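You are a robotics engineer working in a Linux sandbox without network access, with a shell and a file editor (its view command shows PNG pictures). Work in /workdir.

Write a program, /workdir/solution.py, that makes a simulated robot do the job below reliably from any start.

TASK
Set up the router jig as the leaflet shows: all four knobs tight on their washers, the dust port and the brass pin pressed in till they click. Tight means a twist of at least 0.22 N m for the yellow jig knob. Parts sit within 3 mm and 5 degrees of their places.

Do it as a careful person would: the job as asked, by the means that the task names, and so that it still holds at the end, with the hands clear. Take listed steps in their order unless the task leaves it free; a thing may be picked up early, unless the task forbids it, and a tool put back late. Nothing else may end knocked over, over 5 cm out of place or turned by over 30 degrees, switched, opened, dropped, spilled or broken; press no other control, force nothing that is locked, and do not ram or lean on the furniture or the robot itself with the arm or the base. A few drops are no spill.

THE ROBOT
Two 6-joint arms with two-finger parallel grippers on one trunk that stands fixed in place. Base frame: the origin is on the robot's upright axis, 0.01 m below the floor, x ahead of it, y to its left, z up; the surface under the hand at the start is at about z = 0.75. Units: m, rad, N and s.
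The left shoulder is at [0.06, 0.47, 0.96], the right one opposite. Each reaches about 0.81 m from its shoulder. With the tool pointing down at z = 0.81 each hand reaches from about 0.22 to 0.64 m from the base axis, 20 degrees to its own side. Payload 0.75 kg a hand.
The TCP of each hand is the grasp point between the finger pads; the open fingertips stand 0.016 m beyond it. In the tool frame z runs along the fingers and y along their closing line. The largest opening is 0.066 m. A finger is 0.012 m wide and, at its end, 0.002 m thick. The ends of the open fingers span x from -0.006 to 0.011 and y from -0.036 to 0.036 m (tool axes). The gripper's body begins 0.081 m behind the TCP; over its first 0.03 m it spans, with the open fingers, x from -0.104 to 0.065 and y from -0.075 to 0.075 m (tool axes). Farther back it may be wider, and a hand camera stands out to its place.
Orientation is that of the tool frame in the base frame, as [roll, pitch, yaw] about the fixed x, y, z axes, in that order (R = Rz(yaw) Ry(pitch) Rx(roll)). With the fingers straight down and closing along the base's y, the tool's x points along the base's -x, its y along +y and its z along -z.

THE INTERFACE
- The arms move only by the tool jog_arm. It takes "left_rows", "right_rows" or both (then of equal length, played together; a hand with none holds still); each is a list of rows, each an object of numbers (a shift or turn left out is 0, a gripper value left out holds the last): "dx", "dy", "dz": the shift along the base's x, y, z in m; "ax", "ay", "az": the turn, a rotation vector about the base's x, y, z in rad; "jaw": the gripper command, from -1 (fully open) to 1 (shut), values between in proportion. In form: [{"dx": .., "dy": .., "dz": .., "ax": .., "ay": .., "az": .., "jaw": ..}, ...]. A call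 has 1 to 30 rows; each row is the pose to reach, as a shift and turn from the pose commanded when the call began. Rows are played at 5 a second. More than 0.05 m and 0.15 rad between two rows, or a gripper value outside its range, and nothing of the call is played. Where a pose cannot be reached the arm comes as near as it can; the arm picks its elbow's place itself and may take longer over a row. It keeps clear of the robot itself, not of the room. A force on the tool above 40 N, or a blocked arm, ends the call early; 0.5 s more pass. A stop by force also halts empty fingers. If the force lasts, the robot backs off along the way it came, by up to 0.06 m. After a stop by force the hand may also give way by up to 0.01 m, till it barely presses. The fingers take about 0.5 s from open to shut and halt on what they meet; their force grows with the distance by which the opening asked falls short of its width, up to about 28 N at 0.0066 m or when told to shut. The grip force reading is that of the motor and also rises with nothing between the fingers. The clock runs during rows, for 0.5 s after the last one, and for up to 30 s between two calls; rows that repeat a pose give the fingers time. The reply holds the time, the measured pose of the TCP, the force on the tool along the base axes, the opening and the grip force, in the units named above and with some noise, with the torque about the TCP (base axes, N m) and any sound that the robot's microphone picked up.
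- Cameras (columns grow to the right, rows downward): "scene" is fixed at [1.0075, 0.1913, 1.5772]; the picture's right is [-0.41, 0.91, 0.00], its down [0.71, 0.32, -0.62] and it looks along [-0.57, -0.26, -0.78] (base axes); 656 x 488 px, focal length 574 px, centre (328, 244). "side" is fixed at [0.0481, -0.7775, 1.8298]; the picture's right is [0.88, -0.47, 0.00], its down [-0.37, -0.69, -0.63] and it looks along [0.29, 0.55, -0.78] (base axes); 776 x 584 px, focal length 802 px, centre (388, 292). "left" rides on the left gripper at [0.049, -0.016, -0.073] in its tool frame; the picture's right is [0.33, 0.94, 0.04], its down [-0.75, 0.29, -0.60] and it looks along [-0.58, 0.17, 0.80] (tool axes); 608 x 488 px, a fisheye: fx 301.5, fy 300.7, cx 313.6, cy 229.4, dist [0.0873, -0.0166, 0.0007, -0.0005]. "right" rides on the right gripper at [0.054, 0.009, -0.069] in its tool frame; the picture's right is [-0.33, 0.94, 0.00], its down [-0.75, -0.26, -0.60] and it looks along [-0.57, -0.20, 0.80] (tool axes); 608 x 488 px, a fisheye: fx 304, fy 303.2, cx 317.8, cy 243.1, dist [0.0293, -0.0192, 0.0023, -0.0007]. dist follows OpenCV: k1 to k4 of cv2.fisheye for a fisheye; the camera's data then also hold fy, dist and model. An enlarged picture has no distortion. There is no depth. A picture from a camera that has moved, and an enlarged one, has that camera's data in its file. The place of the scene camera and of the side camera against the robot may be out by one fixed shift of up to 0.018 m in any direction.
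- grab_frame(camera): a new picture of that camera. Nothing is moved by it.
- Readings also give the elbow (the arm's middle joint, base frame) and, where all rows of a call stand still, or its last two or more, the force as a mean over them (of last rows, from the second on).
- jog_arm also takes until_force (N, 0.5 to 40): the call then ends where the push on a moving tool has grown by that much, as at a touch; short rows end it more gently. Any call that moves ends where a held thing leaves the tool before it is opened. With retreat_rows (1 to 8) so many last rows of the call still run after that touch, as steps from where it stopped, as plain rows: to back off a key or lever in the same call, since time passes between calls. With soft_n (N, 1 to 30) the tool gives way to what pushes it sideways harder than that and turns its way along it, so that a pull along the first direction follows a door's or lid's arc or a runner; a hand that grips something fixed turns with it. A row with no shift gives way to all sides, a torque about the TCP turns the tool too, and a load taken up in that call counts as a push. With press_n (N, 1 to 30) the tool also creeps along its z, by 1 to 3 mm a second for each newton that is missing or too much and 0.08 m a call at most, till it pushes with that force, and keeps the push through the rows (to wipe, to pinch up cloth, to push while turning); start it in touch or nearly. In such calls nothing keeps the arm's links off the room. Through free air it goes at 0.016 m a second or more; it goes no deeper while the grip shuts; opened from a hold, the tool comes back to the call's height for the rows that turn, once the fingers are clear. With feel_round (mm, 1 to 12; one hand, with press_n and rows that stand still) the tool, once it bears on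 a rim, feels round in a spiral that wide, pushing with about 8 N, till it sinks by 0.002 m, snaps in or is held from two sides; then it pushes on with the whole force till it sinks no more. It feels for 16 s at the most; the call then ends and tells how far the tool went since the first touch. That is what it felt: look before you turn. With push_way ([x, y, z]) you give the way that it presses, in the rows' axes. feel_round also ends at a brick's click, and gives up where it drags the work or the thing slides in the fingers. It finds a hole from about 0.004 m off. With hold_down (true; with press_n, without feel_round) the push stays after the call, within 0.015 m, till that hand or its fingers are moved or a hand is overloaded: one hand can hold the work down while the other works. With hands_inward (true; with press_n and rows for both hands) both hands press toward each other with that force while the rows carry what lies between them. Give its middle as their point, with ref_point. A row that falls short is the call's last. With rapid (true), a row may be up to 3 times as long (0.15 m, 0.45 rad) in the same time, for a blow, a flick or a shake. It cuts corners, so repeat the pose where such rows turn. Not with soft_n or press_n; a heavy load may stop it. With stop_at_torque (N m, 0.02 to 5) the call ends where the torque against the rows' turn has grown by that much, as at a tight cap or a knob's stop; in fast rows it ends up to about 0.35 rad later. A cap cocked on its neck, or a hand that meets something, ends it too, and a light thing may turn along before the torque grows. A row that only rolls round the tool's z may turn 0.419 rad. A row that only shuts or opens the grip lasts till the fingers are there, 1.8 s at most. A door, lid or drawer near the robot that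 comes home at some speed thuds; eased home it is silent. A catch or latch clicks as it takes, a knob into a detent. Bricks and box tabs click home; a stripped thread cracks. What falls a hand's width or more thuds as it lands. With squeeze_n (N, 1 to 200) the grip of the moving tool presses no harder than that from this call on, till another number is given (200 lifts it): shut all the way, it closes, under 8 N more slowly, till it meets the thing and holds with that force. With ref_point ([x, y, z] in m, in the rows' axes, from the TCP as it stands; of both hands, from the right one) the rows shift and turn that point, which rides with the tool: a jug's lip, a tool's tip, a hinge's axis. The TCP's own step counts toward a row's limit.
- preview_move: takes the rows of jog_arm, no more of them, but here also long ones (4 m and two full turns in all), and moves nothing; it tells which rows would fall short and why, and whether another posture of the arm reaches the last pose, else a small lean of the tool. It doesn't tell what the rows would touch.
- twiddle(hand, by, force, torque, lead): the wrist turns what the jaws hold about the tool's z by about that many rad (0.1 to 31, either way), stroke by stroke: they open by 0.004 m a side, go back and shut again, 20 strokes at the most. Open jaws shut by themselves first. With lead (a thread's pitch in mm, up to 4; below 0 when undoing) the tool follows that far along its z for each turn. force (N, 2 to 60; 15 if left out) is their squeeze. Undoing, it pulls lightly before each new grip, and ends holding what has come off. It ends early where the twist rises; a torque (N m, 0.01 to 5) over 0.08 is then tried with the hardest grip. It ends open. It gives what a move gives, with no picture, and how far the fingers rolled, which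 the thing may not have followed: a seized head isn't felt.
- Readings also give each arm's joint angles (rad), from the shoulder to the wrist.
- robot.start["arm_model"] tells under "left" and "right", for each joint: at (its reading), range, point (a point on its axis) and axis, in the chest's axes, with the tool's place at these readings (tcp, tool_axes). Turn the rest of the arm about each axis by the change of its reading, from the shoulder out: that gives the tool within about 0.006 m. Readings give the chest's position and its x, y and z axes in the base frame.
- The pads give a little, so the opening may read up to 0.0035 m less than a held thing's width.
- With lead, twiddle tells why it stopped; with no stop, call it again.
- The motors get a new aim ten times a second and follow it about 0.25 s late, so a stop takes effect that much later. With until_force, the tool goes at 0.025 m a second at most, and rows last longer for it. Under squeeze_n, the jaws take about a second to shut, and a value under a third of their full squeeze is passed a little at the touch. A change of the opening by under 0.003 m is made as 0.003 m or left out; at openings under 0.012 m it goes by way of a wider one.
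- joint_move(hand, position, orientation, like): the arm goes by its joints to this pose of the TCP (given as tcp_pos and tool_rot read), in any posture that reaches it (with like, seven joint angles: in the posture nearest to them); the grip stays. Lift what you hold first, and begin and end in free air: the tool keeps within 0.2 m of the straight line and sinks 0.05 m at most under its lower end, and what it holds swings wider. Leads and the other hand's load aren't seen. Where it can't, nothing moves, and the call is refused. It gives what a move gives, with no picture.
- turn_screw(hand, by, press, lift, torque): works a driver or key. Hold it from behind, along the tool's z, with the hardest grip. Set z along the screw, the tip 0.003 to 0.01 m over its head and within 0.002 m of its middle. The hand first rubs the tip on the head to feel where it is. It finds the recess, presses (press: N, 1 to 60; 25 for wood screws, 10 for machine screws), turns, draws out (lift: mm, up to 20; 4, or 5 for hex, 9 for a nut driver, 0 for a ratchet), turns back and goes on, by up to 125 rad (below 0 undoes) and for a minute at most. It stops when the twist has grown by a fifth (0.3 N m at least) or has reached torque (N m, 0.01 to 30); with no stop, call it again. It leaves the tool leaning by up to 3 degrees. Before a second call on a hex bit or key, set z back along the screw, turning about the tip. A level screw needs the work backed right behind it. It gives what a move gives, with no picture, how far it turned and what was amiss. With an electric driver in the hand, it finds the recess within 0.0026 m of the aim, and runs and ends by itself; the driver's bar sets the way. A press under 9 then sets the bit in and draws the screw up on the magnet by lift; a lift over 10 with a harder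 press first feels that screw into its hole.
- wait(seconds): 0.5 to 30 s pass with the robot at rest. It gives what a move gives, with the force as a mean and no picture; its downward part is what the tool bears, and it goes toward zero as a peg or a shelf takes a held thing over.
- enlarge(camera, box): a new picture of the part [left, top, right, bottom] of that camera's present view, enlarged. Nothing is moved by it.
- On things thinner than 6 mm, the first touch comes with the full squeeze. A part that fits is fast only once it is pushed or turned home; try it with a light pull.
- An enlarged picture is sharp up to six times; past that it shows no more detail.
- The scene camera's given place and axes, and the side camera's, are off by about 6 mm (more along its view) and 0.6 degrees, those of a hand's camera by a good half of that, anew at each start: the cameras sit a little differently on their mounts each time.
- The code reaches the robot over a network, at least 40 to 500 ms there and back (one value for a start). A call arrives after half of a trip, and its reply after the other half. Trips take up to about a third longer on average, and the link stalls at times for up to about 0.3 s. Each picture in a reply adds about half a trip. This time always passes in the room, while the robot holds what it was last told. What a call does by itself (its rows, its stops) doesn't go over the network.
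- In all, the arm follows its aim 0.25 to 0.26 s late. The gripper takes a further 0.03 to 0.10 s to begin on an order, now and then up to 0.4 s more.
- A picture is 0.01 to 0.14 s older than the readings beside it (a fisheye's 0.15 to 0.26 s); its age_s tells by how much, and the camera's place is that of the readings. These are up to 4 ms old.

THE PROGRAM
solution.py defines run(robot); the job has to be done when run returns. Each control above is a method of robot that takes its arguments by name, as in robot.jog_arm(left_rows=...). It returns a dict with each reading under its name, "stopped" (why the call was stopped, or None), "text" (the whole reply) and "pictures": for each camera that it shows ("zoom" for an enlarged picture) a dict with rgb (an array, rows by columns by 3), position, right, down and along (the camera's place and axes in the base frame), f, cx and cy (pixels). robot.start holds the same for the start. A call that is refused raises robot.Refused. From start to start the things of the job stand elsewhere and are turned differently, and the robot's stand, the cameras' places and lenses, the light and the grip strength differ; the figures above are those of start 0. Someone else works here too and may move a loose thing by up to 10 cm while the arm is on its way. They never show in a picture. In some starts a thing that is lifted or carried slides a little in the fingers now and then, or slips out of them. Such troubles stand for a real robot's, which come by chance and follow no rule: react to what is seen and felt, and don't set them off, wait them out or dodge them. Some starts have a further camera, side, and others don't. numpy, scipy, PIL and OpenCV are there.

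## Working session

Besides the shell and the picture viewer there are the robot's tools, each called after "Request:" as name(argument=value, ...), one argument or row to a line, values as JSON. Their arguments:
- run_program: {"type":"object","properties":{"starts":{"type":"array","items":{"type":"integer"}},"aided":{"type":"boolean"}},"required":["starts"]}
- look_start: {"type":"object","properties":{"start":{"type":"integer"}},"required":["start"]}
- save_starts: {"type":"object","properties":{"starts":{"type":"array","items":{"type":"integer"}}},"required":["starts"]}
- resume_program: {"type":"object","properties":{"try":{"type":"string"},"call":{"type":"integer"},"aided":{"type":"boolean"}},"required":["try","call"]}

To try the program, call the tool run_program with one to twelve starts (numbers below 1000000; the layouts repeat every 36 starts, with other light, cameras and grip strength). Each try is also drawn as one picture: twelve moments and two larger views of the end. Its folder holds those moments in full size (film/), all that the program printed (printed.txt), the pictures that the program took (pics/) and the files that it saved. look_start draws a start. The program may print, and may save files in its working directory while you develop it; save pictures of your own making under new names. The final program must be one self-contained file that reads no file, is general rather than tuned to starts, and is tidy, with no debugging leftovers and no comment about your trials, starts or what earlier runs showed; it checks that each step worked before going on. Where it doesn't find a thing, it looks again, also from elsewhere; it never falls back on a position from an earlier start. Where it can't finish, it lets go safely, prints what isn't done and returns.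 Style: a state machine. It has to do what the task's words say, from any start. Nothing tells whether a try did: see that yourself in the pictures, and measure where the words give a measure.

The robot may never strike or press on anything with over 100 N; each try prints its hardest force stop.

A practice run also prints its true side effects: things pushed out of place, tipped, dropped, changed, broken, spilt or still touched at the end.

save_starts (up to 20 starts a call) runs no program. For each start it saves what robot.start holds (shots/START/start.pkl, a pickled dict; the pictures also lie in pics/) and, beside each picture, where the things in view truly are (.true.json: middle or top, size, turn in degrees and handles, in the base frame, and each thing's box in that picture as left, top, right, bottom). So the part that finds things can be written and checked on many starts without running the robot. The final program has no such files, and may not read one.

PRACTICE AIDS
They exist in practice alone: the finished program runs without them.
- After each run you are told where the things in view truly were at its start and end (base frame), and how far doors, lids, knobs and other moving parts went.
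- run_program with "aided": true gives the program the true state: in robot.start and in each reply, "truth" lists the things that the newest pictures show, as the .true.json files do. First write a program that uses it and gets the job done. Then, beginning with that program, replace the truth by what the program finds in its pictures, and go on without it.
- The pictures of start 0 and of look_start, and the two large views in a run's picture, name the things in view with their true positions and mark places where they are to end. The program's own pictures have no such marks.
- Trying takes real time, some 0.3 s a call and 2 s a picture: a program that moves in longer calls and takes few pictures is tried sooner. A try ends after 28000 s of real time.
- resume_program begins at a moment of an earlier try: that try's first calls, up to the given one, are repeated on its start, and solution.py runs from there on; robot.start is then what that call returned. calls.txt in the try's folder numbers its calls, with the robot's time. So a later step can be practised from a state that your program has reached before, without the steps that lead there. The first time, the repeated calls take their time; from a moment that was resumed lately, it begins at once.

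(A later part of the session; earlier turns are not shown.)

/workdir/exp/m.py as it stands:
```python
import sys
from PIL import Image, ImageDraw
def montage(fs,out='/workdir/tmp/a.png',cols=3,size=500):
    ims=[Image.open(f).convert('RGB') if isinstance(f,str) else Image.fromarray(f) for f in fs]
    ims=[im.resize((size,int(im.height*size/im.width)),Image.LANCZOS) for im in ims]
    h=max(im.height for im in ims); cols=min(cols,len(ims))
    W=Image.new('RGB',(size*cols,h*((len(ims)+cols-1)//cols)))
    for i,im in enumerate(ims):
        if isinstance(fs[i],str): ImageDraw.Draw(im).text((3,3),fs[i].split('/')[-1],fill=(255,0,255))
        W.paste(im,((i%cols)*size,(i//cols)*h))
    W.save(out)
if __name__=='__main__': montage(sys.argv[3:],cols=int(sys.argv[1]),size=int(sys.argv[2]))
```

```bash
cd /workdir && cat src/h_site.py; sed -n 375,388p runs/017_start13/calls.txt | cut -c1-200
```

```text
# ---------------------------------------------------------------- what is known of the table

def backdrop(front, points=np.zeros((0, 3))):
    """A stepped slope that stands for the leaflet and all else behind the front line and these points."""
    clouds = []
    for y in np.arange(-0.75, 0.75, 0.03):
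        foot = np.max(points[:, 0] + 0.02 - 0.3 * np.maximum(np.abs(points[:, 1] - y) - 0.05, 0),
                      initial=front[0, 3] + 0.045 + (front[1, 3] - y) * front[1, 0])
        for z in (0.02, 0.05, 0.09, 0.13, 0.18, 0.23, 0.29):
            clouds.append(lattice((foot + 0.5 * (z - 0.02), 1.1), (y - 0.016, y + 0.016), (front[2, 3] + z,)))
    return clouds


class Site:
    """Where the board, the base and the parts are believed to be."""

    def __init__(self, scale, board, base):
        self.scale, self.board, self.base = scale, board, base
        self.unit = scale * MM
        self.seats = seats_in_order()
        self.loose = []
        self.lost = None
        self.trodden = np.zeros((0, 3))
        self.jigs = {}
        self.tread(BASE, base)

    @property
    def table(self):
        return self.board[2, 3] - BOARD_HEIGHT * self.unit

    def shape(self, kind):
        return shape_of(kind, self.scale)

    def goal(self, seat):
        return self.base @ pose(np.array(seat.spot) * self.unit)

    def middle(self, kind, T):
        corners = self.shape(kind).corners
        return T[..., :3, 3] + T[..., :3, :3] @ (corners.min(0) + corners.max(0)) / 2

    def foot(self, kind, T):
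        """The point under a thing's middle at the level on which it rests."""
        lowest = apply(T, self.shape(kind).corners)[..., 2:].min(-2)
        return self.middle(kind, T) * [1, 1, 0] + lowest * EZ

    def is_on_guide(self, kind, T):
        return any(seat.kind is kind and norm((self.goal(seat) - T)[:2, 3]) < 6 * MM for seat in self.seats)

    def is_beyond_board(self, T):
        return T[0, 3] > self.board[0, 3] and abs(apply(inv(self.board), T[:3, 3])[1]) > 215 * self.unit

    def missing(self, kind):
        """How many parts of this kind are neither on the jig nor known to lie anywhere."""
        return sum(s.kind is kind and not s.part for s in self.seats) - sum(p.kind is kind for p in self.loose)

    def tread(self, kind, T):
        """Notes that the room where this thing stands is not part of the backdrop."""
        self.trodden = np.r_[self.trodden, apply(T, self.shape(kind).corners)]

    def set_base(self, T):
        self.base = flat(np.r_[T[:2, 3], self.base[2, 3]], heading(T[:, 0]))

    def jig(self):
        """The shape of the base with the fence and the combs that are on it."""
        mounted = tuple(seat for seat in self.seats if seat.part and seat.kind.sides == 1)
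        if mounted not in self.jigs:
            self.jigs[mounted] = base_shape(self.scale)
            for seat in mounted:
                self.jigs[mounted].include(self.shape(seat.kind), seat.spot, 0.5)
        return self.jigs[mounted]

    def bodies(self, without=()):
        """The kind and the pose of everything on the board."""
        bodies = [(part.kind, part.T) for part in self.loose if part not in without]
        if BASE not in without:
            bodies += [(BASE, self.base)]
        for seat in self.seats:
            if seat.part and seat not in without:
                bodies += [(seat.kind, self.goal(seat) @ flat((0, 0, 0), turn * DEG))
                           for turn in ((0, 30) if seat.kind is KNOB else (0,))]
        return bodies

    def solids(self, without=(), grow=MM):
        return sum((self.shape(kind).solids.at(T, grow) for kind, T in self.bodies(without)), Solids())

    def clouds(self, without=()):
        """The corners of the convex bodies of everything on the board, its holders included."""
        holders = [apply(self.board, cloud) for cloud in self.shape(BOARD).clouds[1:]]
        return holders + [apply(T, cloud) for kind, T in self.bodies(without) for cloud in self.shape(kind).clouds]

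    def odds(self, variety):
        """Where a part is to be looked for: on the board, less so around it, and not where something else is."""
        def around(margin):
            return apply(self.board, slab + np.sign(slab) * [margin, margin, 0])

        slab = self.shape(BOARD).clouds[0]
        taken = [lattice((-0.2, 0.19), (-0.7, 0.7), (0.83, 0.875)), lattice((-0.2, 0.2), (-0.9, 0.9), (self.table,)),
                 apply(self.base, ring(circle(17, BIT_HOLE), 0) * self.unit), *self.clouds([BASE] if variety else [])]
        return [(around(1), 0), (around(0.11 + 0.05 * min(variety, 2)), 0.75), (around(0.01), 1)] + [(c, 0) for c in taken]

    def add(self, kind, T):
        """Notes a part that was found, unless something known is in its place."""
        if self.missing(kind) and (self.solids().gap(apply(T, self.shape(kind).inner)) < 0).mean() < 0.15:
            self.loose.append(Part(kind, T))
            self.tread(kind, T)

    def lose(self, part):
        """Notes that a part is no longer where it was last known to be."""
        self.loose, self.lost = [other for other in self.loose if other is not part], part

    def relief(self, without=(), inset=0.0):
        slab = self.shape(BOARD).clouds[0]
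        away = self.board[:3, 1] * np.sign(self.board[0, 1])
        front = flat(self.board[:3, 3] + away * slab[:, 1].max(), heading(away))
        slab = apply(self.board, slab - np.sign(slab) * [inset, inset, 0])
        return Relief(self.table, [slab, PLATFORM] + self.clouds(without) + backdrop(front, self.trodden))

    def grounded(self, kind, T, eye, without=()):
        """T slid along the line of sight till the part rests on what is under it, and how far it had to sink."""
        points = apply(T, self.shape(kind).points)
        heights = self.relief(without, inset=4 * MM).height(points)
        gaps = points[:, 2] - np.where(heights > points[:, 2] + 7 * MM, self.table, heights)
        sight = unit(self.middle(kind, T) - eye)
        return shifted(T, sight * np.clip(gaps.min(), -7 * MM, 7 * MM) / max(-sight[2], 0.5)), gaps.min()

375 608.5 s jog_arm
376 611.0 s jog_arm
377 611.1 s enlarge
378 614.0 s jog_arm
379 617.2 s jog_arm
380 619.6 s jog_arm
381 619.7 s enlarge
382 621.2 s jog_arm
383 621.3 s enlarge
384 622.6 s jog_arm
385 624.4 s jog_arm
386 624.5 s enlarge
387 626.3 s jog_arm
388 628.3 s jog_arm
```

```bash
cd /workdir && cat exp/dev.py | head -70; grep -n "FENCE\|def fence" -A0 src/c_parts.py; sed -n '/^def fence_shape/,/^def /p' src/c_parts.py; for r in runs/01[5-7]_start*; do echo "== $r"; awk '/^CARRY fence/{on=1} /^CHECK|^CHOOSE|^RECOVER/{on=0} on&&/offset/{printf "%s | ", $0}' $r/log.txt | sed 's/ \+/ /g; s/offset//g; s/F \[[^]]*\]//g'; echo; done
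```

```text
import glob,pickle,sys,time
for _f in sorted(glob.glob('/workdir/src/*.py')): exec(compile(open(_f).read(),_f,'exec'),globals())
sys.path.insert(0,'/workdir/exp')
from m import montage
np.set_printoptions(suppress=True,precision=2,linewidth=170)
TRUTH=pickle.load(open('/workdir/tmp/truth.pkl','rb'))
def tr(s,name): return [t for t in TRUTH[s%36] if name in t['name']]
def camT(p):
    u,_,vt=np.linalg.svd(np.c_[p['right'],p['down'],p['along']]); return pose(p['position'],u@vt)
def draw(view,items,img=None):
    img=view.rgb.copy() if img is None else img
    for it in items:
        sh,T=it[:2]; col=it[2] if len(it)>2 else (255,0,255)
        pts,_,_=visible_outline(sh,T,view,5)
        for u in view.project(apply(T,pts)): cv2.circle(img,(int(u[0]*16),int(u[1]*16)),16,col,-1,cv2.LINE_AA,4)
    return img
def bundle(make,P,free,obs,iters=3,prior=None,verbose=True):
    "obs: list of [view,T,(hiding)]; P: dict of params; refines P[free] and poses, via edge offsets"
    for it in range(iters):
        sh=make(P); k=len(free); S=np.eye(k)*4; b=np.zeros(k); rms=[]
        alt=[]
        for n in free:
            Q=dict(P);Q[n]+=0.02; alt.append(make(Q))
        for o in obs:
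            v=o[0]; f=refine(sh,o[1],[v],doubt(.02,.2),7,hiding=o[2] if len(o)>2 else None); o[1]=T=f.T
            pts,d,w=visible_outline(sh,T,v,3,o[2] if len(o)>2 else None)
            # edge index of each point
            a,bb=sh.edges[:,:3],sh.edges[:,3:6]; ab=bb-a
            t=np.clip(((pts[:,None]-a)*ab).sum(2)/((ab*ab).sum(1)+1e-18),0,1); e=np.linalg.norm(pts[:,None]-a-t[...,None]*ab,axis=2).argmin(1); t=t[np.arange(len(e)),e]
            W=apply(T,pts);px=v.project(W);nn=v.normals(W,d@T[:3,:3].T)
            off,st=edges_near(v,px,nn,6,1.0); wd=2.5 if it<iters-2 else 1.2
            vo=st*np.exp(-.5*(off/wd)**2); j=vo.argmax(1); r=off[np.arange(len(j)),j]; w=vo.max(1)*w
            J=v.slopes(W,nn,T[:3,3])
            Jp=np.array([((v.project(apply(T,s2.edges[e,:3]*(1-t[:,None])+s2.edges[e,3:6]*t[:,None]))-px)*nn).sum(1)/0.02 for s2 in alt]).T
            A=J.T@(J*w[:,None])+doubt(.05,.5);B=J.T@(Jp*w[:,None]);C=Jp.T@(Jp*w[:,None])
            Ai=np.linalg.inv(A); S+=C-B.T@Ai@B; b+=Jp.T@(w*r)-B.T@Ai@(J.T@(w*r)); rms.append((np.sqrt((w*r*r).sum()/w.sum()),f.support))
        dp=np.linalg.solve(S,b)
        for n,x in zip(free,dp): P[n]+=x
    if verbose: print(np.mean(rms,0),' '.join(f"{n}={P[n]:.2f}({s:.2f})" for n,s in zip(free,np.sqrt(np.diag(np.linalg.inv(S))))))
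    return P
def load(run):
    D=pickle.load(open(f'/workdir/runs/{run}/log.pkl','rb'))
    class R: start=D['start']
    arms={n:Arm(R,n) for n in('left','right')}
    for a,e in zip(arms.values(),D['errors']): a.errors=e
    views=[arms[n].view({**p,'rgb':cv2.imdecode(p['rgb'],1)},q,w) for n,p,q,w in D['views']]
    return D,arms,views
KINDS={'pin':PIN,'port':PORT,'fence':FENCE,'comb':COMB,'washer':WASHER,'knob':KNOB}
def truth_site(s,flip=(0,0)):
    b=tr(s,'base')[0]; bd=tr(s,'board')[0]; sc=bd['size'][0]/.84; z=b['foot_top_z'][0]
    site=Site(sc,flat([*bd['centre'][:2],z],bd['yaw']*DEG),flat([*b['centre'][:2],z+.022*sc],b['yaw']*DEG))
    for n,k in KINDS.items():
        for t in tr(s,n):
            R=spin(EZ,t['yaw']*DEG)
            if k in(PIN,PORT): R=R@spin(EZ,np.pi*flip[0])@k.lies[0]
            tilt=t.get('tilt',0) if k not in(PIN,PORT) else abs(t['tilt']-(90 if k is PIN else 94))
            if tilt>4:
                c=apply(inv(site.board),np.array(t['centre'])); o=site.board[:3,1]*np.sign(c[1]) if abs(c[1])/sc>.13 else site.board[:3,0]*np.sign(c[0])
                R=spin(np.cross(EZ,o),tilt*DEG)@R
            T=pose(rotation=R); site.loose.append(Part(k,shifted(T,t['centre']-site.middle(k,T))))
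    return site
def dummy_arms():
    class R: start=pickle.load(open('/workdir/shots/0/start.pkl','rb'))
    return [Arm(R,n) for n in('left','right')]
def load2(run):
    D=pickle.load(open(f'/workdir/runs/{run}/log.pkl','rb'))
    class R: start=D['start']
    arms={n:Arm(R,n) for n in('left','right')}
    for a,e in zip(arms.values(),D.get('errors',[])): a.errors=e
    D['arms']=arms
5:FENCE_STUDS = [(110, 55), (-110, 55)]
--
8:BASE_HEIGHT, FENCE_HEIGHT, COMB_HEIGHT, WASHER_HEIGHT, BOARD_HEIGHT = 24, 40, 18, 9, 10
9:FENCE_STUD_HEIGHT, COMB_STUD_HEIGHT, DOWEL_HEIGHT, DOWEL_SPACING = 61.5, 39.6, 11.2, 42
--
15:    posts = [(spot, FENCE_STUD_HEIGHT) for spot in FENCE_STUDS] + [(spot, COMB_STUD_HEIGHT) for spot in COMB_STUDS]
--
22:def fence_shape(scale):
23:    shape = Shape(scale).block(rectangle(-145, 145, -17, 17), 0, FENCE_HEIGHT)
24:    for x, _ in FENCE_STUDS:
25:        shape.line(ring(circle(4.5, (x, 0)), FENCE_HEIGHT), EZ, 3)
26:    shape.line(ring(circle(10.2, PORT_HOLE), FENCE_HEIGHT), EZ, 3)
--
152:FENCE = Kind("fence", fence_shape, 1, ((0.2, 0.6), (0.2, 0.75), (70, 210)),
--
228:    fence = Seat(FENCE, (0, FENCE_STUDS[0][1], 0), FENCE_STUD_HEIGHT)
229:    port = Seat(PORT, (PORT_HOLE[0], fence.spot[1] + PORT_HOLE[1], FENCE_HEIGHT), 10, fence)
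--
231:    washers = [Seat(WASHER, (*spot, FENCE_HEIGHT), fence.depth - FENCE_HEIGHT, fence) for spot in FENCE_STUDS]
def fence_shape(scale):
    shape = Shape(scale).block(rectangle(-145, 145, -17, 17), 0, FENCE_HEIGHT)
    for x, _ in FENCE_STUDS:
        shape.line(ring(circle(4.5, (x, 0)), FENCE_HEIGHT), EZ, 3)
    shape.line(ring(circle(10.2, PORT_HOLE), FENCE_HEIGHT), EZ, 3)
    return shape.line([(-20, -17, 0), (-20, -17, 24), (20, -17, 24), (20, -17, 0)], -EY, 2, closed=False)


def comb_shape(scale):
== runs/015_start0
  [ 1.8 -0.4 63.5] tilt 8  |  [ 0. -0.9 48.3] tilt 10  |  [-0.5 0.2 38. ] tilt 48  |  [-0.4 0.3 37.8] tilt 47  |  [-0.4 0.4 0.5] tilt 13  | 
== runs/015_start1
  [-1.7 -0.3 64.2] tilt 1  |  [-0.2 -0.7 47.6] tilt 4  |  [-0.1 0.3 0. ] tilt 2  | 
== runs/015_start11
  [ 0. 0.6 67.1] tilt 4  |  [-0.7 -2.2 53.7] tilt 42  |  [0.6 0.5 0.8] tilt 8  | 
== runs/015_start13

== runs/015_start18
  [ 0.7 1.3 70. ] tilt 11  |  [ 0.5 0.3 49.2] tilt 11  |  [-0.5 0.8 0.7] tilt 16  | 
== runs/015_start2

== runs/015_start4
  [ 0.3 1.5 69.2] tilt 9  |  [-0.8 -0.7 51. ] tilt 5  |  [0.3 0.7 0.4] tilt 10  | 
== runs/015_start5
  [-2.5 -0.6 64.6] tilt 11  |  [-0.2 0.3 51.8] tilt 9  |  [ 0.3 -0.5 0.1] tilt 4  | 
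== runs/015_start6
  [ 2. -0.9 66.2] tilt 40  |  [ 0. -0.7 49.7] tilt 33  |  [ 0.3 -0.3 0.2] tilt 4  | 
== runs/015_start7
  [ 1.8 -0.7 66.8] tilt 4  |  [ 0.6 -0.7 51.3] tilt 7  |  [-0.6 0.7 46.1] tilt 4  |  [ 0.5 -0.5 43.2] tilt 6  |  [0.6 0.1 0.5] tilt 3  | 
== runs/016_start8

== runs/017_start0
  [-1.1 -1.2 63.4] tilt 5  |  [ 0. -0.3 50. ] tilt 9  |  [-0. 0.5 -0. ] tilt 3  | 
== runs/017_start1
  [-1.9 -1.7 61.3] tilt 6  |  [-0.6 -0.6 46.8] tilt 4  |  [-0.2 0.6 -0. ] tilt 4  | 
== runs/017_start11
  [-0.8 -1.6 61. ] tilt 10  |  [ 0.1 -0.9 50.1] tilt 13  |  [ 1.3 0.4 43.4] tilt 9  |  [ 0.8 -0.1 44.8] tilt 7  |  [ 0. -0.2 -0.5] tilt 7  | 
== runs/017_start13
  [-2.4 -0.8 64.2] tilt 13  |  [ 0.8 0.1 50.2] tilt 22  |  [ 0.9 0.7 38.3] tilt 44  |  [ 0.6 0.9 38.7] tilt 42  | 
== runs/017_start2
  [-0.1 0.3 70. ] tilt 3  |  [-0. -0.5 47. ] tilt 3  |  [-0.1 0. 0.1] tilt 2  | 
== runs/017_start21
  [ 1.7 -1.2 62.7] tilt 12  |  [ 0. -0.1 53. ] tilt 7  |  [-0.3 0. 0.3] tilt 4  | 
== runs/017_start25

== runs/017_start26
  [ 1.2 0.2 69.1] tilt 5  |  [ 0.8 -2.2 60.7] tilt 2  |  [ 1.5 -0.7 61.2] tilt 2  |  [-0.3 -0. 55.4] tilt 5  |  [ 0.6 -0.1 0.3] tilt 5  | 
== runs/017_start30
  [ 1.4 -2.6 68. ] tilt 7  |  [ 0.6 -0.4 45.5] tilt 15  |  [ 0.5 0.6 -0. ] tilt 5  | 
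== runs/017_start4
  [ 0.5 0.2 68.6] tilt 6  |  [-0.6 -0.2 48.4] tilt 2  |  [ 0.1 0.5 42.8] tilt 2  |  [-0.5 -0.6 43. ] tilt 9  |  [0. 0.7 0.1] tilt 14  | 
== runs/017_start6
  [-0. 0.5 71.1] tilt 2  |  [-1. 0.4 50.6] tilt 13  |  [-0.5 0.6 -0.3] tilt 3  | 
== runs/017_start7
  [ 2.9 -2. 63.7] tilt 17  |  [ 0.7 -0.8 47.3] tilt 12  |  [0.5 0.7 0.5] tilt 7  | awk: fatal: cannot open file `runs/016_start8/log.txt' for reading: No such file or directory
```

```bash
cd /workdir && sed -n 216,311p src/f_arm.py; cat src/d_w_find.py; cat src/g_room.py
```

```text
    def grip(self, opening):
        if not self.jog(np.zeros((2, 6)), opening):
            self.jog(np.zeros((2, 6)), opening)

    # ------------------------------------------------------------ looking

    def pixels(self, points):
        """Where points in the camera's frame fall in its fisheye picture."""
        lens, across = self.lens, lengths(points[..., :2]) + 1e-9
        angle = np.arctan2(across, points[..., 2])
        bent = angle * np.polyval(np.r_[lens["dist"][::-1], 1], np.minimum(angle, 1.3) ** 2)
        return points[..., :2] * (bent / across)[..., None] * [lens["f"], lens["fy"]] + [lens["cx"], lens["cy"]]

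    @property
    def field(self):
        """The corners of the part of the picture that is used."""
        return np.array([[self.lens["cx"] - 240, 0], [self.lens["cx"] + 240, self.lens["cy"] + 170]])

    def look(self, points=None, pad=0.0):
        """An undistorted picture of these points and the room within pad of them, or of everything."""
        low, high = self.field
        if points is not None:
            seen = apply(inv(self.tool @ self.mount), points)
            spots, border = self.pixels(seen), 6 + pad / lengths(seen).min() * self.lens["f"]
            middle, half = (spots.max(0) + spots.min(0)) / 2, np.maximum(np.ptp(spots, axis=0) / 2 + border, 40)
            low, high = np.clip(middle - half, low, high - 60), np.clip(middle + half, low + 60, high)
        reply = self.robot.enlarge(camera=self.name, box=[int(v) for v in (*low, *high)])
        return self.view(reply["pictures"]["zoom"], self.reading, self.width)

    def view(self, picture, reading, width):
        tool = self.chain.tool(reading + self.offsets)
        view = View(picture, tool @ self.mount, finger_shape(width).solids.at(tool, 0.7 * MM))
        view.source = self, picture, reading, width
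        return view


class Calibration:
    """Finds the joints' offsets, the cameras' mounts and the jig's size from pictures of the base."""

    def __init__(self, arms):
        self.arms = arms
        self.scale = 0.96
        self.sightings = {arm: [] for arm in arms}
        self.mounts = {}
        self.place = None

    def see_fingers(self, arm, views):
        views = [View(view.source[1], arm.rated_mount) for view in views]
        shape, prior = finger_shape(WIDEST), doubt(3 * MM, 0.004)
        starts = [locate(shape, [np.eye(4)], view, prior, 9 * MM).T for view in views]
        fit = best_of([refine(shape, T, views, prior, 7, anchor=np.eye(4)) for T in starts])
        if fit.support > 0.4:
            self.mounts[arm] = inv(fit.T) @ arm.rated_mount

    def see_base(self, view, guess):
        shape, prior = shape_of(BASE, self.scale), doubt(0.02, 0.1)
        fit = refine(shape, locate(shape, [guess], view, prior, 0.05).T, [view], prior, 12)
        arm, _, reading, _ = view.source
        self.place = np.r_[guess[:3, 3], heading(guess[:, 0])]
        if fit.support > 0.7:
            seen = inv(view.T) @ fit.T
            self.sightings[arm].append((reading, seen[:3, 3] / self.scale, seen[:3, :3]))

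    def solve(self):
        """Sets the arms' errors and the scale, and gives the base's pose."""
        if min(map(len, self.sightings.values())) < 5:
            raise Setback("too few pictures show the base clearly")
        spreads = np.r_[np.full(6, 0.05), np.full(3, 3.5 * MM), np.full(3, 0.006)]
        groups = [[np.array(column) for column in zip(*self.sightings[arm])] for arm in self.arms]

        def misses(x):
            scale, place = x[0], x[1:5]
            out = [[(scale - 0.96) / 0.04]]
            for arm, errors, (readings, positions, rotations) in zip(self.arms, x[5:].reshape(2, -1), groups):
                mount = moved(arm.rated_mount, errors[6:])
                out.append(errors / spreads)
                if arm in self.mounts:
                    tips = [pose(-PAD_CENTRE) @ M for M in (mount, self.mounts[arm])]
                    out.append(step_between(np.eye(4), tips[0] @ inv(tips[1])) / np.repeat([0.25 * MM, 0.005], 3))
                seen = arm.chain.tool(readings + errors[:6]) @ mount @ pose(positions * scale, rotations)
                turns = seen[:, :3, :3] @ spin(EZ, -place[3])
                turns = (turns - np.swapaxes(turns, 1, 2))[:, [2, 0, 1], [1, 2, 0]] / 2
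                out += [(seen[:, :3, 3] - place[:3]).ravel() / (0.5 * MM), turns.ravel() / 0.003]
            return np.concatenate(out)

        x = np.concatenate([[self.scale], self.place] + [arm.errors for arm in self.arms])
        x = least_squares(misses, x, loss="soft_l1", f_scale=2.5, x_scale=0.01, max_nfev=40).x
        x = least_squares(misses, x, loss="cauchy", f_scale=2.5, x_scale=0.01, max_nfev=20).x
        if np.median(np.abs(misses(x))) > 3:
            raise Setback("the pictures of the base don't agree")
        for arm, errors in zip(self.arms, x[5:].reshape(2, -1)):
            arm.errors = errors
        self.scale = float(x[0])
        return flat(x[1:4], x[4])


# ---------------------------------------------------------------- finding things in pictures

def likeness(kind, rgb):
    """How well each colour suits this kind of thing, from 0 to 1; overexposed colours look paler than they are."""
    red, green, blue = np.moveaxis(np.log(np.asarray(rgb, np.float32) + 10), -1, 0)
    features = np.stack([red - green, green - blue, (red + green + blue) / 3], -1)
    low, high = np.array([*kind.tint[:2], np.log(np.add(kind.tint[2], 10))], np.float32).T
    low = np.where((np.asarray(rgb) > 245) & [True, True, False], np.minimum(low, low * np.float32([0, 0.5, 1])), low)
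    excess = np.maximum(np.maximum(low - features, features - high), 0) / np.float32([0.06, 0.09, 0.2])
    return np.exp(-0.5 * (excess ** 2).sum(-1))


def tint_match(kind, shape, T, view, hiding):
    points = apply(T, shape.inner)
    points = points[view.sees(points) & ~hiding.hide(view.eye, points)]
    return float(likeness(kind, view.colours(points)).mean()) if len(points) else 0.0


def overhead(view, centre, half, cell):
    """The view redrawn as a plan of the level of the centre, and the mask of what it shows."""
    ticks = np.arange(-round(half / cell), round(half / cell) + 1) * cell
    x, y = np.meshgrid(ticks, -ticks)
    points = centre + np.stack([x, y, 0 * x], -1)
    blur = max(0.5, round(0.8 * cell * view.f / norm(centre - view.eye)) / 2)
    cx, cy = (view.eye - points[0, 0])[:2] * [1, -1] / cell + 0.5
    picture = dict(rgb=sample(view.smooth(blur), view.project(points)), f=(view.eye - centre)[2] / cell, cx=cx, cy=cy)
    return View(picture, pose(view.eye, spin(EX, np.pi))), view.sees(points.reshape(-1, 3)).reshape(x.shape)


def candidates(kind, shape, view, centre, half, lies, count, odds=()):
    """The likeliest poses of a thing within half of the centre, with their scores.

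    The odds are bodies with the weight of the places that they cover in the picture; later ones cover earlier ones."""
    radius = norm(np.ptp(shape.corners, axis=0)[:2]) / 2
    cell = max(1.5 * MM, radius / 30)
    plan, shown = overhead(view, centre + EZ * np.ptp(shape.inner[:, 2]) * 0.7, half + radius + 0.04, cell)
    edges = oriented_edges(plan, 1, faint=0.07) * cv2.erode(shown.astype(np.uint8), np.ones((3, 3)))
    tint = np.ones(shown.shape, np.float32)
    for cloud, weight in odds:
        cv2.fillConvexPoly(tint, cv2.convexHull(plan.project(cloud).clip(-2e4, 2e4).astype(np.int32)), weight)
    tint *= likeness(kind, plan.rgb) * shown
    reach = round(half / cell)

    def gather(layers, pixels, weights):
        spots = np.clip(np.rint(pixels).astype(int), reach, len(shown) - reach - 1)
        return sum(layer[v - reach:v + reach + 1, u - reach:u + reach + 1] * np.float32(weight)
                   for layer, (u, v), weight in zip(layers, spots, weights / weights.sum()))

    poses, scores = [], []
    for lie in lies:
        sides = kind.sides if abs(lie[2, 2]) > 0.99 else 1
        yaws = np.linspace(0, 2 * np.pi / sides, int(2 * np.pi / sides * radius / (2.5 * cell)) + 1, endpoint=False)
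        for T in lying(shape, spin(EZ, yaws) @ lie, centre):
            points, directions, weights = shape.outline(T, plan, 2.5)
            world, inner = apply(T, points), apply(T, shape.inner[::len(shape.inner) // 20 + 1])
            pixels, normals = plan.project(world), plan.normals(world, directions @ T[:3, :3].T)
            ways = np.rint(np.arctan2(normals[:, 1], normals[:, 0]) / np.pi * len(edges)).astype(int) % len(edges)
            outlined = [gather([edges[k] for k in ways[q]], pixels[q], weights[q]) for q in quarters_of(pixels)]
            filled = gather([tint] * len(inner), plan.project(inner), np.ones(len(inner)))
            poses.append(T)
            scores.append((np.min(outlined, axis=0) + np.mean(outlined, axis=0)) / 2 * filled ** 2)
    best, which = np.max(scores, axis=0), np.argmax(scores, axis=0)
    apart = 2 * round(0.7 * radius / cell) + 1
    peaks = np.where(best >= cv2.dilate(best, np.ones((apart, apart))), best, 0)
    rows, columns = np.unravel_index(np.argsort(-peaks, axis=None)[:count], peaks.shape)
    return [(peaks[v, u], shifted(poses[which[v, u]], np.array([u - reach, reach - v, 0]) * cell))
            for v, u in zip(rows, columns) if peaks[v, u] > 0]


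def find_base(views, centre, scale):
    """The base's pose by the view that shows it best, and how well it shows."""
    shape, fits = shape_of(BASE, scale), []
    found = [(*c, view) for view in views for c in candidates(BASE, shape, view, centre, 0.3, BASE.lies, 2)]
    for _, T, view in sorted(found, key=lambda c: -c[0])[:4]:
        for guess in (T, T @ flat((0, 0, 0), np.pi)):
            fit = locate(shape, [guess], view, doubt(0.02, 0.1), 0.02, tries=2)
            fits.append(refine(shape, fit.T, [view], doubt(0.02, 0.1), 12))
    return max(fits, key=lambda fit: fit.support * min(fit.points / 150, 1), default=Fit(np.eye(4)))


def find_board(views, base, scale, hiding):
    """The pose of the board that the base stands on."""
    shape, cell, half = shape_of(BOARD, scale), 0.008, 0.8
    centre = base[:3, 3] - EZ * BASE_HEIGHT * shape.unit
    plans = [overhead(view, centre, half, cell) for view in views]
    votes = sum((likeness(BOARD, plan.rgb) - 0.5) * shown for plan, shown in plans)
    votes = (votes / np.maximum(sum(shown for _, shown in plans), 1)).astype(np.float32)
    x, y = np.meshgrid(*[np.arange(-64, 65) * cell] * 2)
    size, middle, guesses = shape.corners.max(0), len(votes) // 2, []
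    for yaw in np.arange(0, 180, 2) * DEG:
        along, across = x * np.cos(yaw) - y * np.sin(yaw), x * np.sin(yaw) + y * np.cos(yaw)
        outside = np.maximum(np.abs(along) - size[0], np.abs(across) - size[1])
        scores = cv2.filter2D(votes, -1, (-np.sign(outside) * (np.abs(outside) < 0.04)).astype(np.float32))
        near = scores[middle - 35:middle + 36, middle - 35:middle + 36]
        v, u = np.unravel_index(near.argmax(), near.shape)
        guesses.append((near.max(), flat(centre + np.array([u - 35, 35 - v, 0]) * cell, yaw)))
    T = max(guesses, key=lambda guess: guess[0])[1]
    prior = doubt([0.02, 0.02, 0.2 * MM], [0.0005, 0.0005, 0.05])
    fits = [refine(shape, T @ flat((0, 0, 0), turn), views, prior, 12, hiding) for turn in (0, np.pi)]
    return max(fits, key=lambda fit: fit.support)



# ---------------------------------------------------------------- clearance, travel and viewpoints

PLATFORM = lattice((-0.2, 0.19), (-0.62, 0.62), (0.875,))
SPAN = 0.595


@functools.lru_cache(maxsize=None)
def hand_points(opening_mm):
    """Points on the gripper in groups, each with the room it needs beside and below it."""
    def outlines(levels, count):
        points = []
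        for z, side in itertools.product(levels, (1, -1)):
            a, _, b, _ = finger_section(z, opening_mm * MM, side)
            points.append(lattice(np.linspace(a[0], b[0], count), (a[1], b[1]), (z,)))
        return np.concatenate(points) * MM

    body = lattice(np.linspace(-100, 62, 6), np.linspace(-70, 70, 5), (-81,))
    back = np.r_[lattice((-100, 0, 62), (-70, 0, 70), (-111,)), lattice((-50, 50), (-50, 50), (-160, -220))]
    camera = lattice((42, 64), (-28, 0, 28), (-60,))
    return [(outlines((TIP, 12, 6, 0), 3), 2, 0.8), (outlines((-8, -16, -26, -38, -52, -66), 4), 5, 3),
            (np.r_[body, back, camera] * MM, 16, 6)]


class Relief:
    """The height of everything that stands on the table, seen from above."""

    CELL, CORNER, SIZE = 2 * MM, np.array([-0.05, -0.9]), (500, 900)

    def __init__(self, floor, clouds):
        heights = np.full(self.SIZE, floor, np.float32)
        for cloud in sorted(clouds, key=lambda c: c[:, 2].max()):
            outline = cv2.convexHull(((cloud[:, :2] - self.CORNER) / self.CELL * 8).astype(np.int32)[:, ::-1].copy())
            cv2.fillConvexPoly(heights, outline, float(cloud[:, 2].max()), shift=3)
        self.layers = {0: heights}

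    def height(self, points, beside=0):
        """The greatest height within so many millimetres of each point."""
        if beside not in self.layers:
            size = 2 * round(beside * MM / self.CELL) + 1
            self.layers[beside] = cv2.dilate(self.layers[0], cv2.getStructuringElement(cv2.MORPH_ELLIPSE, (size, size)))
        cells = np.clip(np.rint((points[..., :2] - self.CORNER) / self.CELL).astype(int), 0, np.array(self.SIZE) - 1)
        return self.layers[beside][cells[..., 0], cells[..., 1]]

    def room(self, tools, opening, load=None, wider=0):
        """How far a gripper, and its load, could sink from each of these poses."""
        groups = hand_points(round(opening / MM)) + ([] if load is None else [(load, 4, 0)])
        room = np.full(len(tools), np.inf)
        for points, beside, below in groups:
            for part in np.array_split(np.arange(len(tools)), len(tools) // 1000 + 1):
                world = apply(tools[part], points)
                spare = (world[..., 2] - self.height(world, beside + wider)).min(-1) - below * MM
                room[part] = np.minimum(room[part], spare)
        return room


def raised(arm, T, rise):
    """T higher by rise, and drawn in as far as the arm needs to get there."""
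    wrist = T[..., :3, 3] - T[..., :3, 2] * WRIST + EZ * rise - arm.chain.shoulder
    out = wrist * [1, 1, 0]
    excess = np.maximum(1 - np.sqrt(np.maximum(SPAN ** 2 - wrist[..., 2] ** 2, 0.01)) / lengths(out), 0)
    return shifted(T, EZ * rise - out * excess[..., None])


def travel(arm, goal, relief, load=None, opening=None):
    """Takes the tool to the goal over whatever lies between, and no higher than needed."""
    start, widest = arm.tool, max(arm.width, opening or 0)
    routes = []
    for rise in np.arange(0, 0.3, 0.015):
        height = min(start[2, 3], goal[2, 3]) + rise
        ends = [[raised(arm, T, h) for h in np.arange(0.015, height - T[2, 3] + 1e-6, 0.015)] for T in (start, goal)]
        up, down = (arm.joints(np.array([T] + more)) for T, more in zip((start, goal), ends))
        up[0] = arm.reading
        count = int(np.max(np.abs(down[-1] - up[-1]) / [0.02, 0.02, 0.025, 0.06, 0.06, 0.08])) + 2
        across = np.linspace(up[-1], down[-1], count)
        path = np.r_[up[:-1], across, down[-2::-1]]
        if np.isnan(path).any() or (path[:, 4] > HIGHEST[4] + 0.08).any():
            continue
        tools = arm.chain.tool(across + arm.offsets)
        away = np.minimum(*(lengths(tools[:, :2, 3] - T[:2, 3]) + 0.1 * np.abs(across - q).max(1)
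                            for T, q in ((start, up[0]), (goal, down[0]))))
        near = relief.room(tools, widest, load)
        far = relief.room(tools, widest, load, wider=12) - 0.015
        routes.append((min(np.where(away < 0.015, near, far).min(), 0), -rise, np.r_[up[1:-1], across[::3], down[::-1]]))
        if routes[-1][0] == 0:
            break
    if not routes or max(r[0] for r in routes) < -0.012:
        raise Setback(f"no free way for the {arm.name} arm")
    path = max(routes, key=lambda r: r[:2])[2]
    last = np.linspace(path[-2], path[-1], 4)[1:]
    arm.follow(np.r_[path[:-1], last], opening)
    arm.anchor()


def viewpoints(arm, targets, distances, relief, load=None):
    """Free poses from which the hand's camera faces the targets, and the share of them that each shows."""
    centre, mount = targets.mean(0), arm.mount
    outward = heading(centre - arm.chain.shoulder)
    turn, lean, swing, distance = lattice(np.arange(12) * 30 * DEG, np.array([-15, 0, 15, 30, 42]) * DEG,
                                          np.array([-20, 0, 20]) * DEG, distances).T
    rotations = spin(EZ, outward) @ spin(EX, swing) @ spin(EY, -lean) @ spin(EZ, turn) @ DOWN
    spot = mount[:3, 3] + distance[:, None] * unit([-0.3, 0, 1])
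    tools = pose(centre - (rotations @ spot[..., None])[..., 0], rotations)
    tools = tools[arm.reaches(tools, 0.06) & (lengths((tools[:, :3, 3] - arm.chain.shoulder)[:, :2]) > 0.19)]
    tools = tools[relief.room(tools, WIDEST, load, wider=12) > 0.015]
    local = (targets - tools[:, None, :3, 3]) @ tools[:, :3, :3]
    spots = arm.pixels(apply(inv(mount), local))
    shown = ((spots > arm.field[0] + 10) & (spots < arm.field[1] - 10)).all(-1)
    shown &= ~finger_shape(WIDEST).solids.hide(mount[:3, 3], local.reshape(-1, 3)).reshape(shown.shape)
    steepness = unit((tools @ mount)[:, :3, 3] - centre)[:, 2]
    return tools, shown.mean(1) * np.clip((steepness - 0.45) / 0.3, 0, 1)
```

```bash
cd /workdir && cat runs/017_start25/log.txt | head -30; ls runs/017_start25/pics | head -50
```

```text
CALIBRATE  call=0 real=0 cpu=0
>> Setback in CALIBRATE: the base doesn't show to the right camera
RECOVER  call=70 real=261 cpu=18
CALIBRATE  call=70 real=261 cpu=18
>> Setback in CALIBRATE: the base doesn't show to the right camera
RECOVER  call=137 real=402 cpu=28
CALIBRATE  call=137 real=402 cpu=28
>> Setback in CALIBRATE: the base doesn't show to the right camera
RECOVER  call=208 real=550 cpu=38
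CALIBRATE  call=208 real=550 cpu=38
>> Setback in CALIBRATE: the base doesn't show to the right camera
RECOVER  call=274 real=664 cpu=47
FINISH  call=274 real=664 cpu=47
>> Not done: brass pin, fence, dust port, comb, comb, washer, washer, washer, washer, knob, knob, knob, knob
000_left.json
000_left.png
000_right.json
000_right.png
000_scene.json
000_scene.png
000_side.json
000_side.png
013_zoom.json
013_zoom.png
014_zoom.json
014_zoom.png
018_zoom.json
018_zoom.png
019_zoom.json
019_zoom.png
023_zoom.json
023_zoom.png
024_zoom.json
024_zoom.png
031_zoom.json
031_zoom.png
035_zoom.json
035_zoom.png
040_zoom.json
040_zoom.png
045_zoom.json
045_zoom.png
051_zoom.json
051_zoom.png
057_zoom.json
057_zoom.png
062_zoom.json
062_zoom.png
067_zoom.json
067_zoom.png
071_zoom.json
071_zoom.png
075_zoom.json
075_zoom.png
083_zoom.json
083_zoom.png
084_zoom.json
084_zoom.png
088_zoom.json
088_zoom.png
089_zoom.json
089_zoom.png
092_zoom.json
092_zoom.png
```

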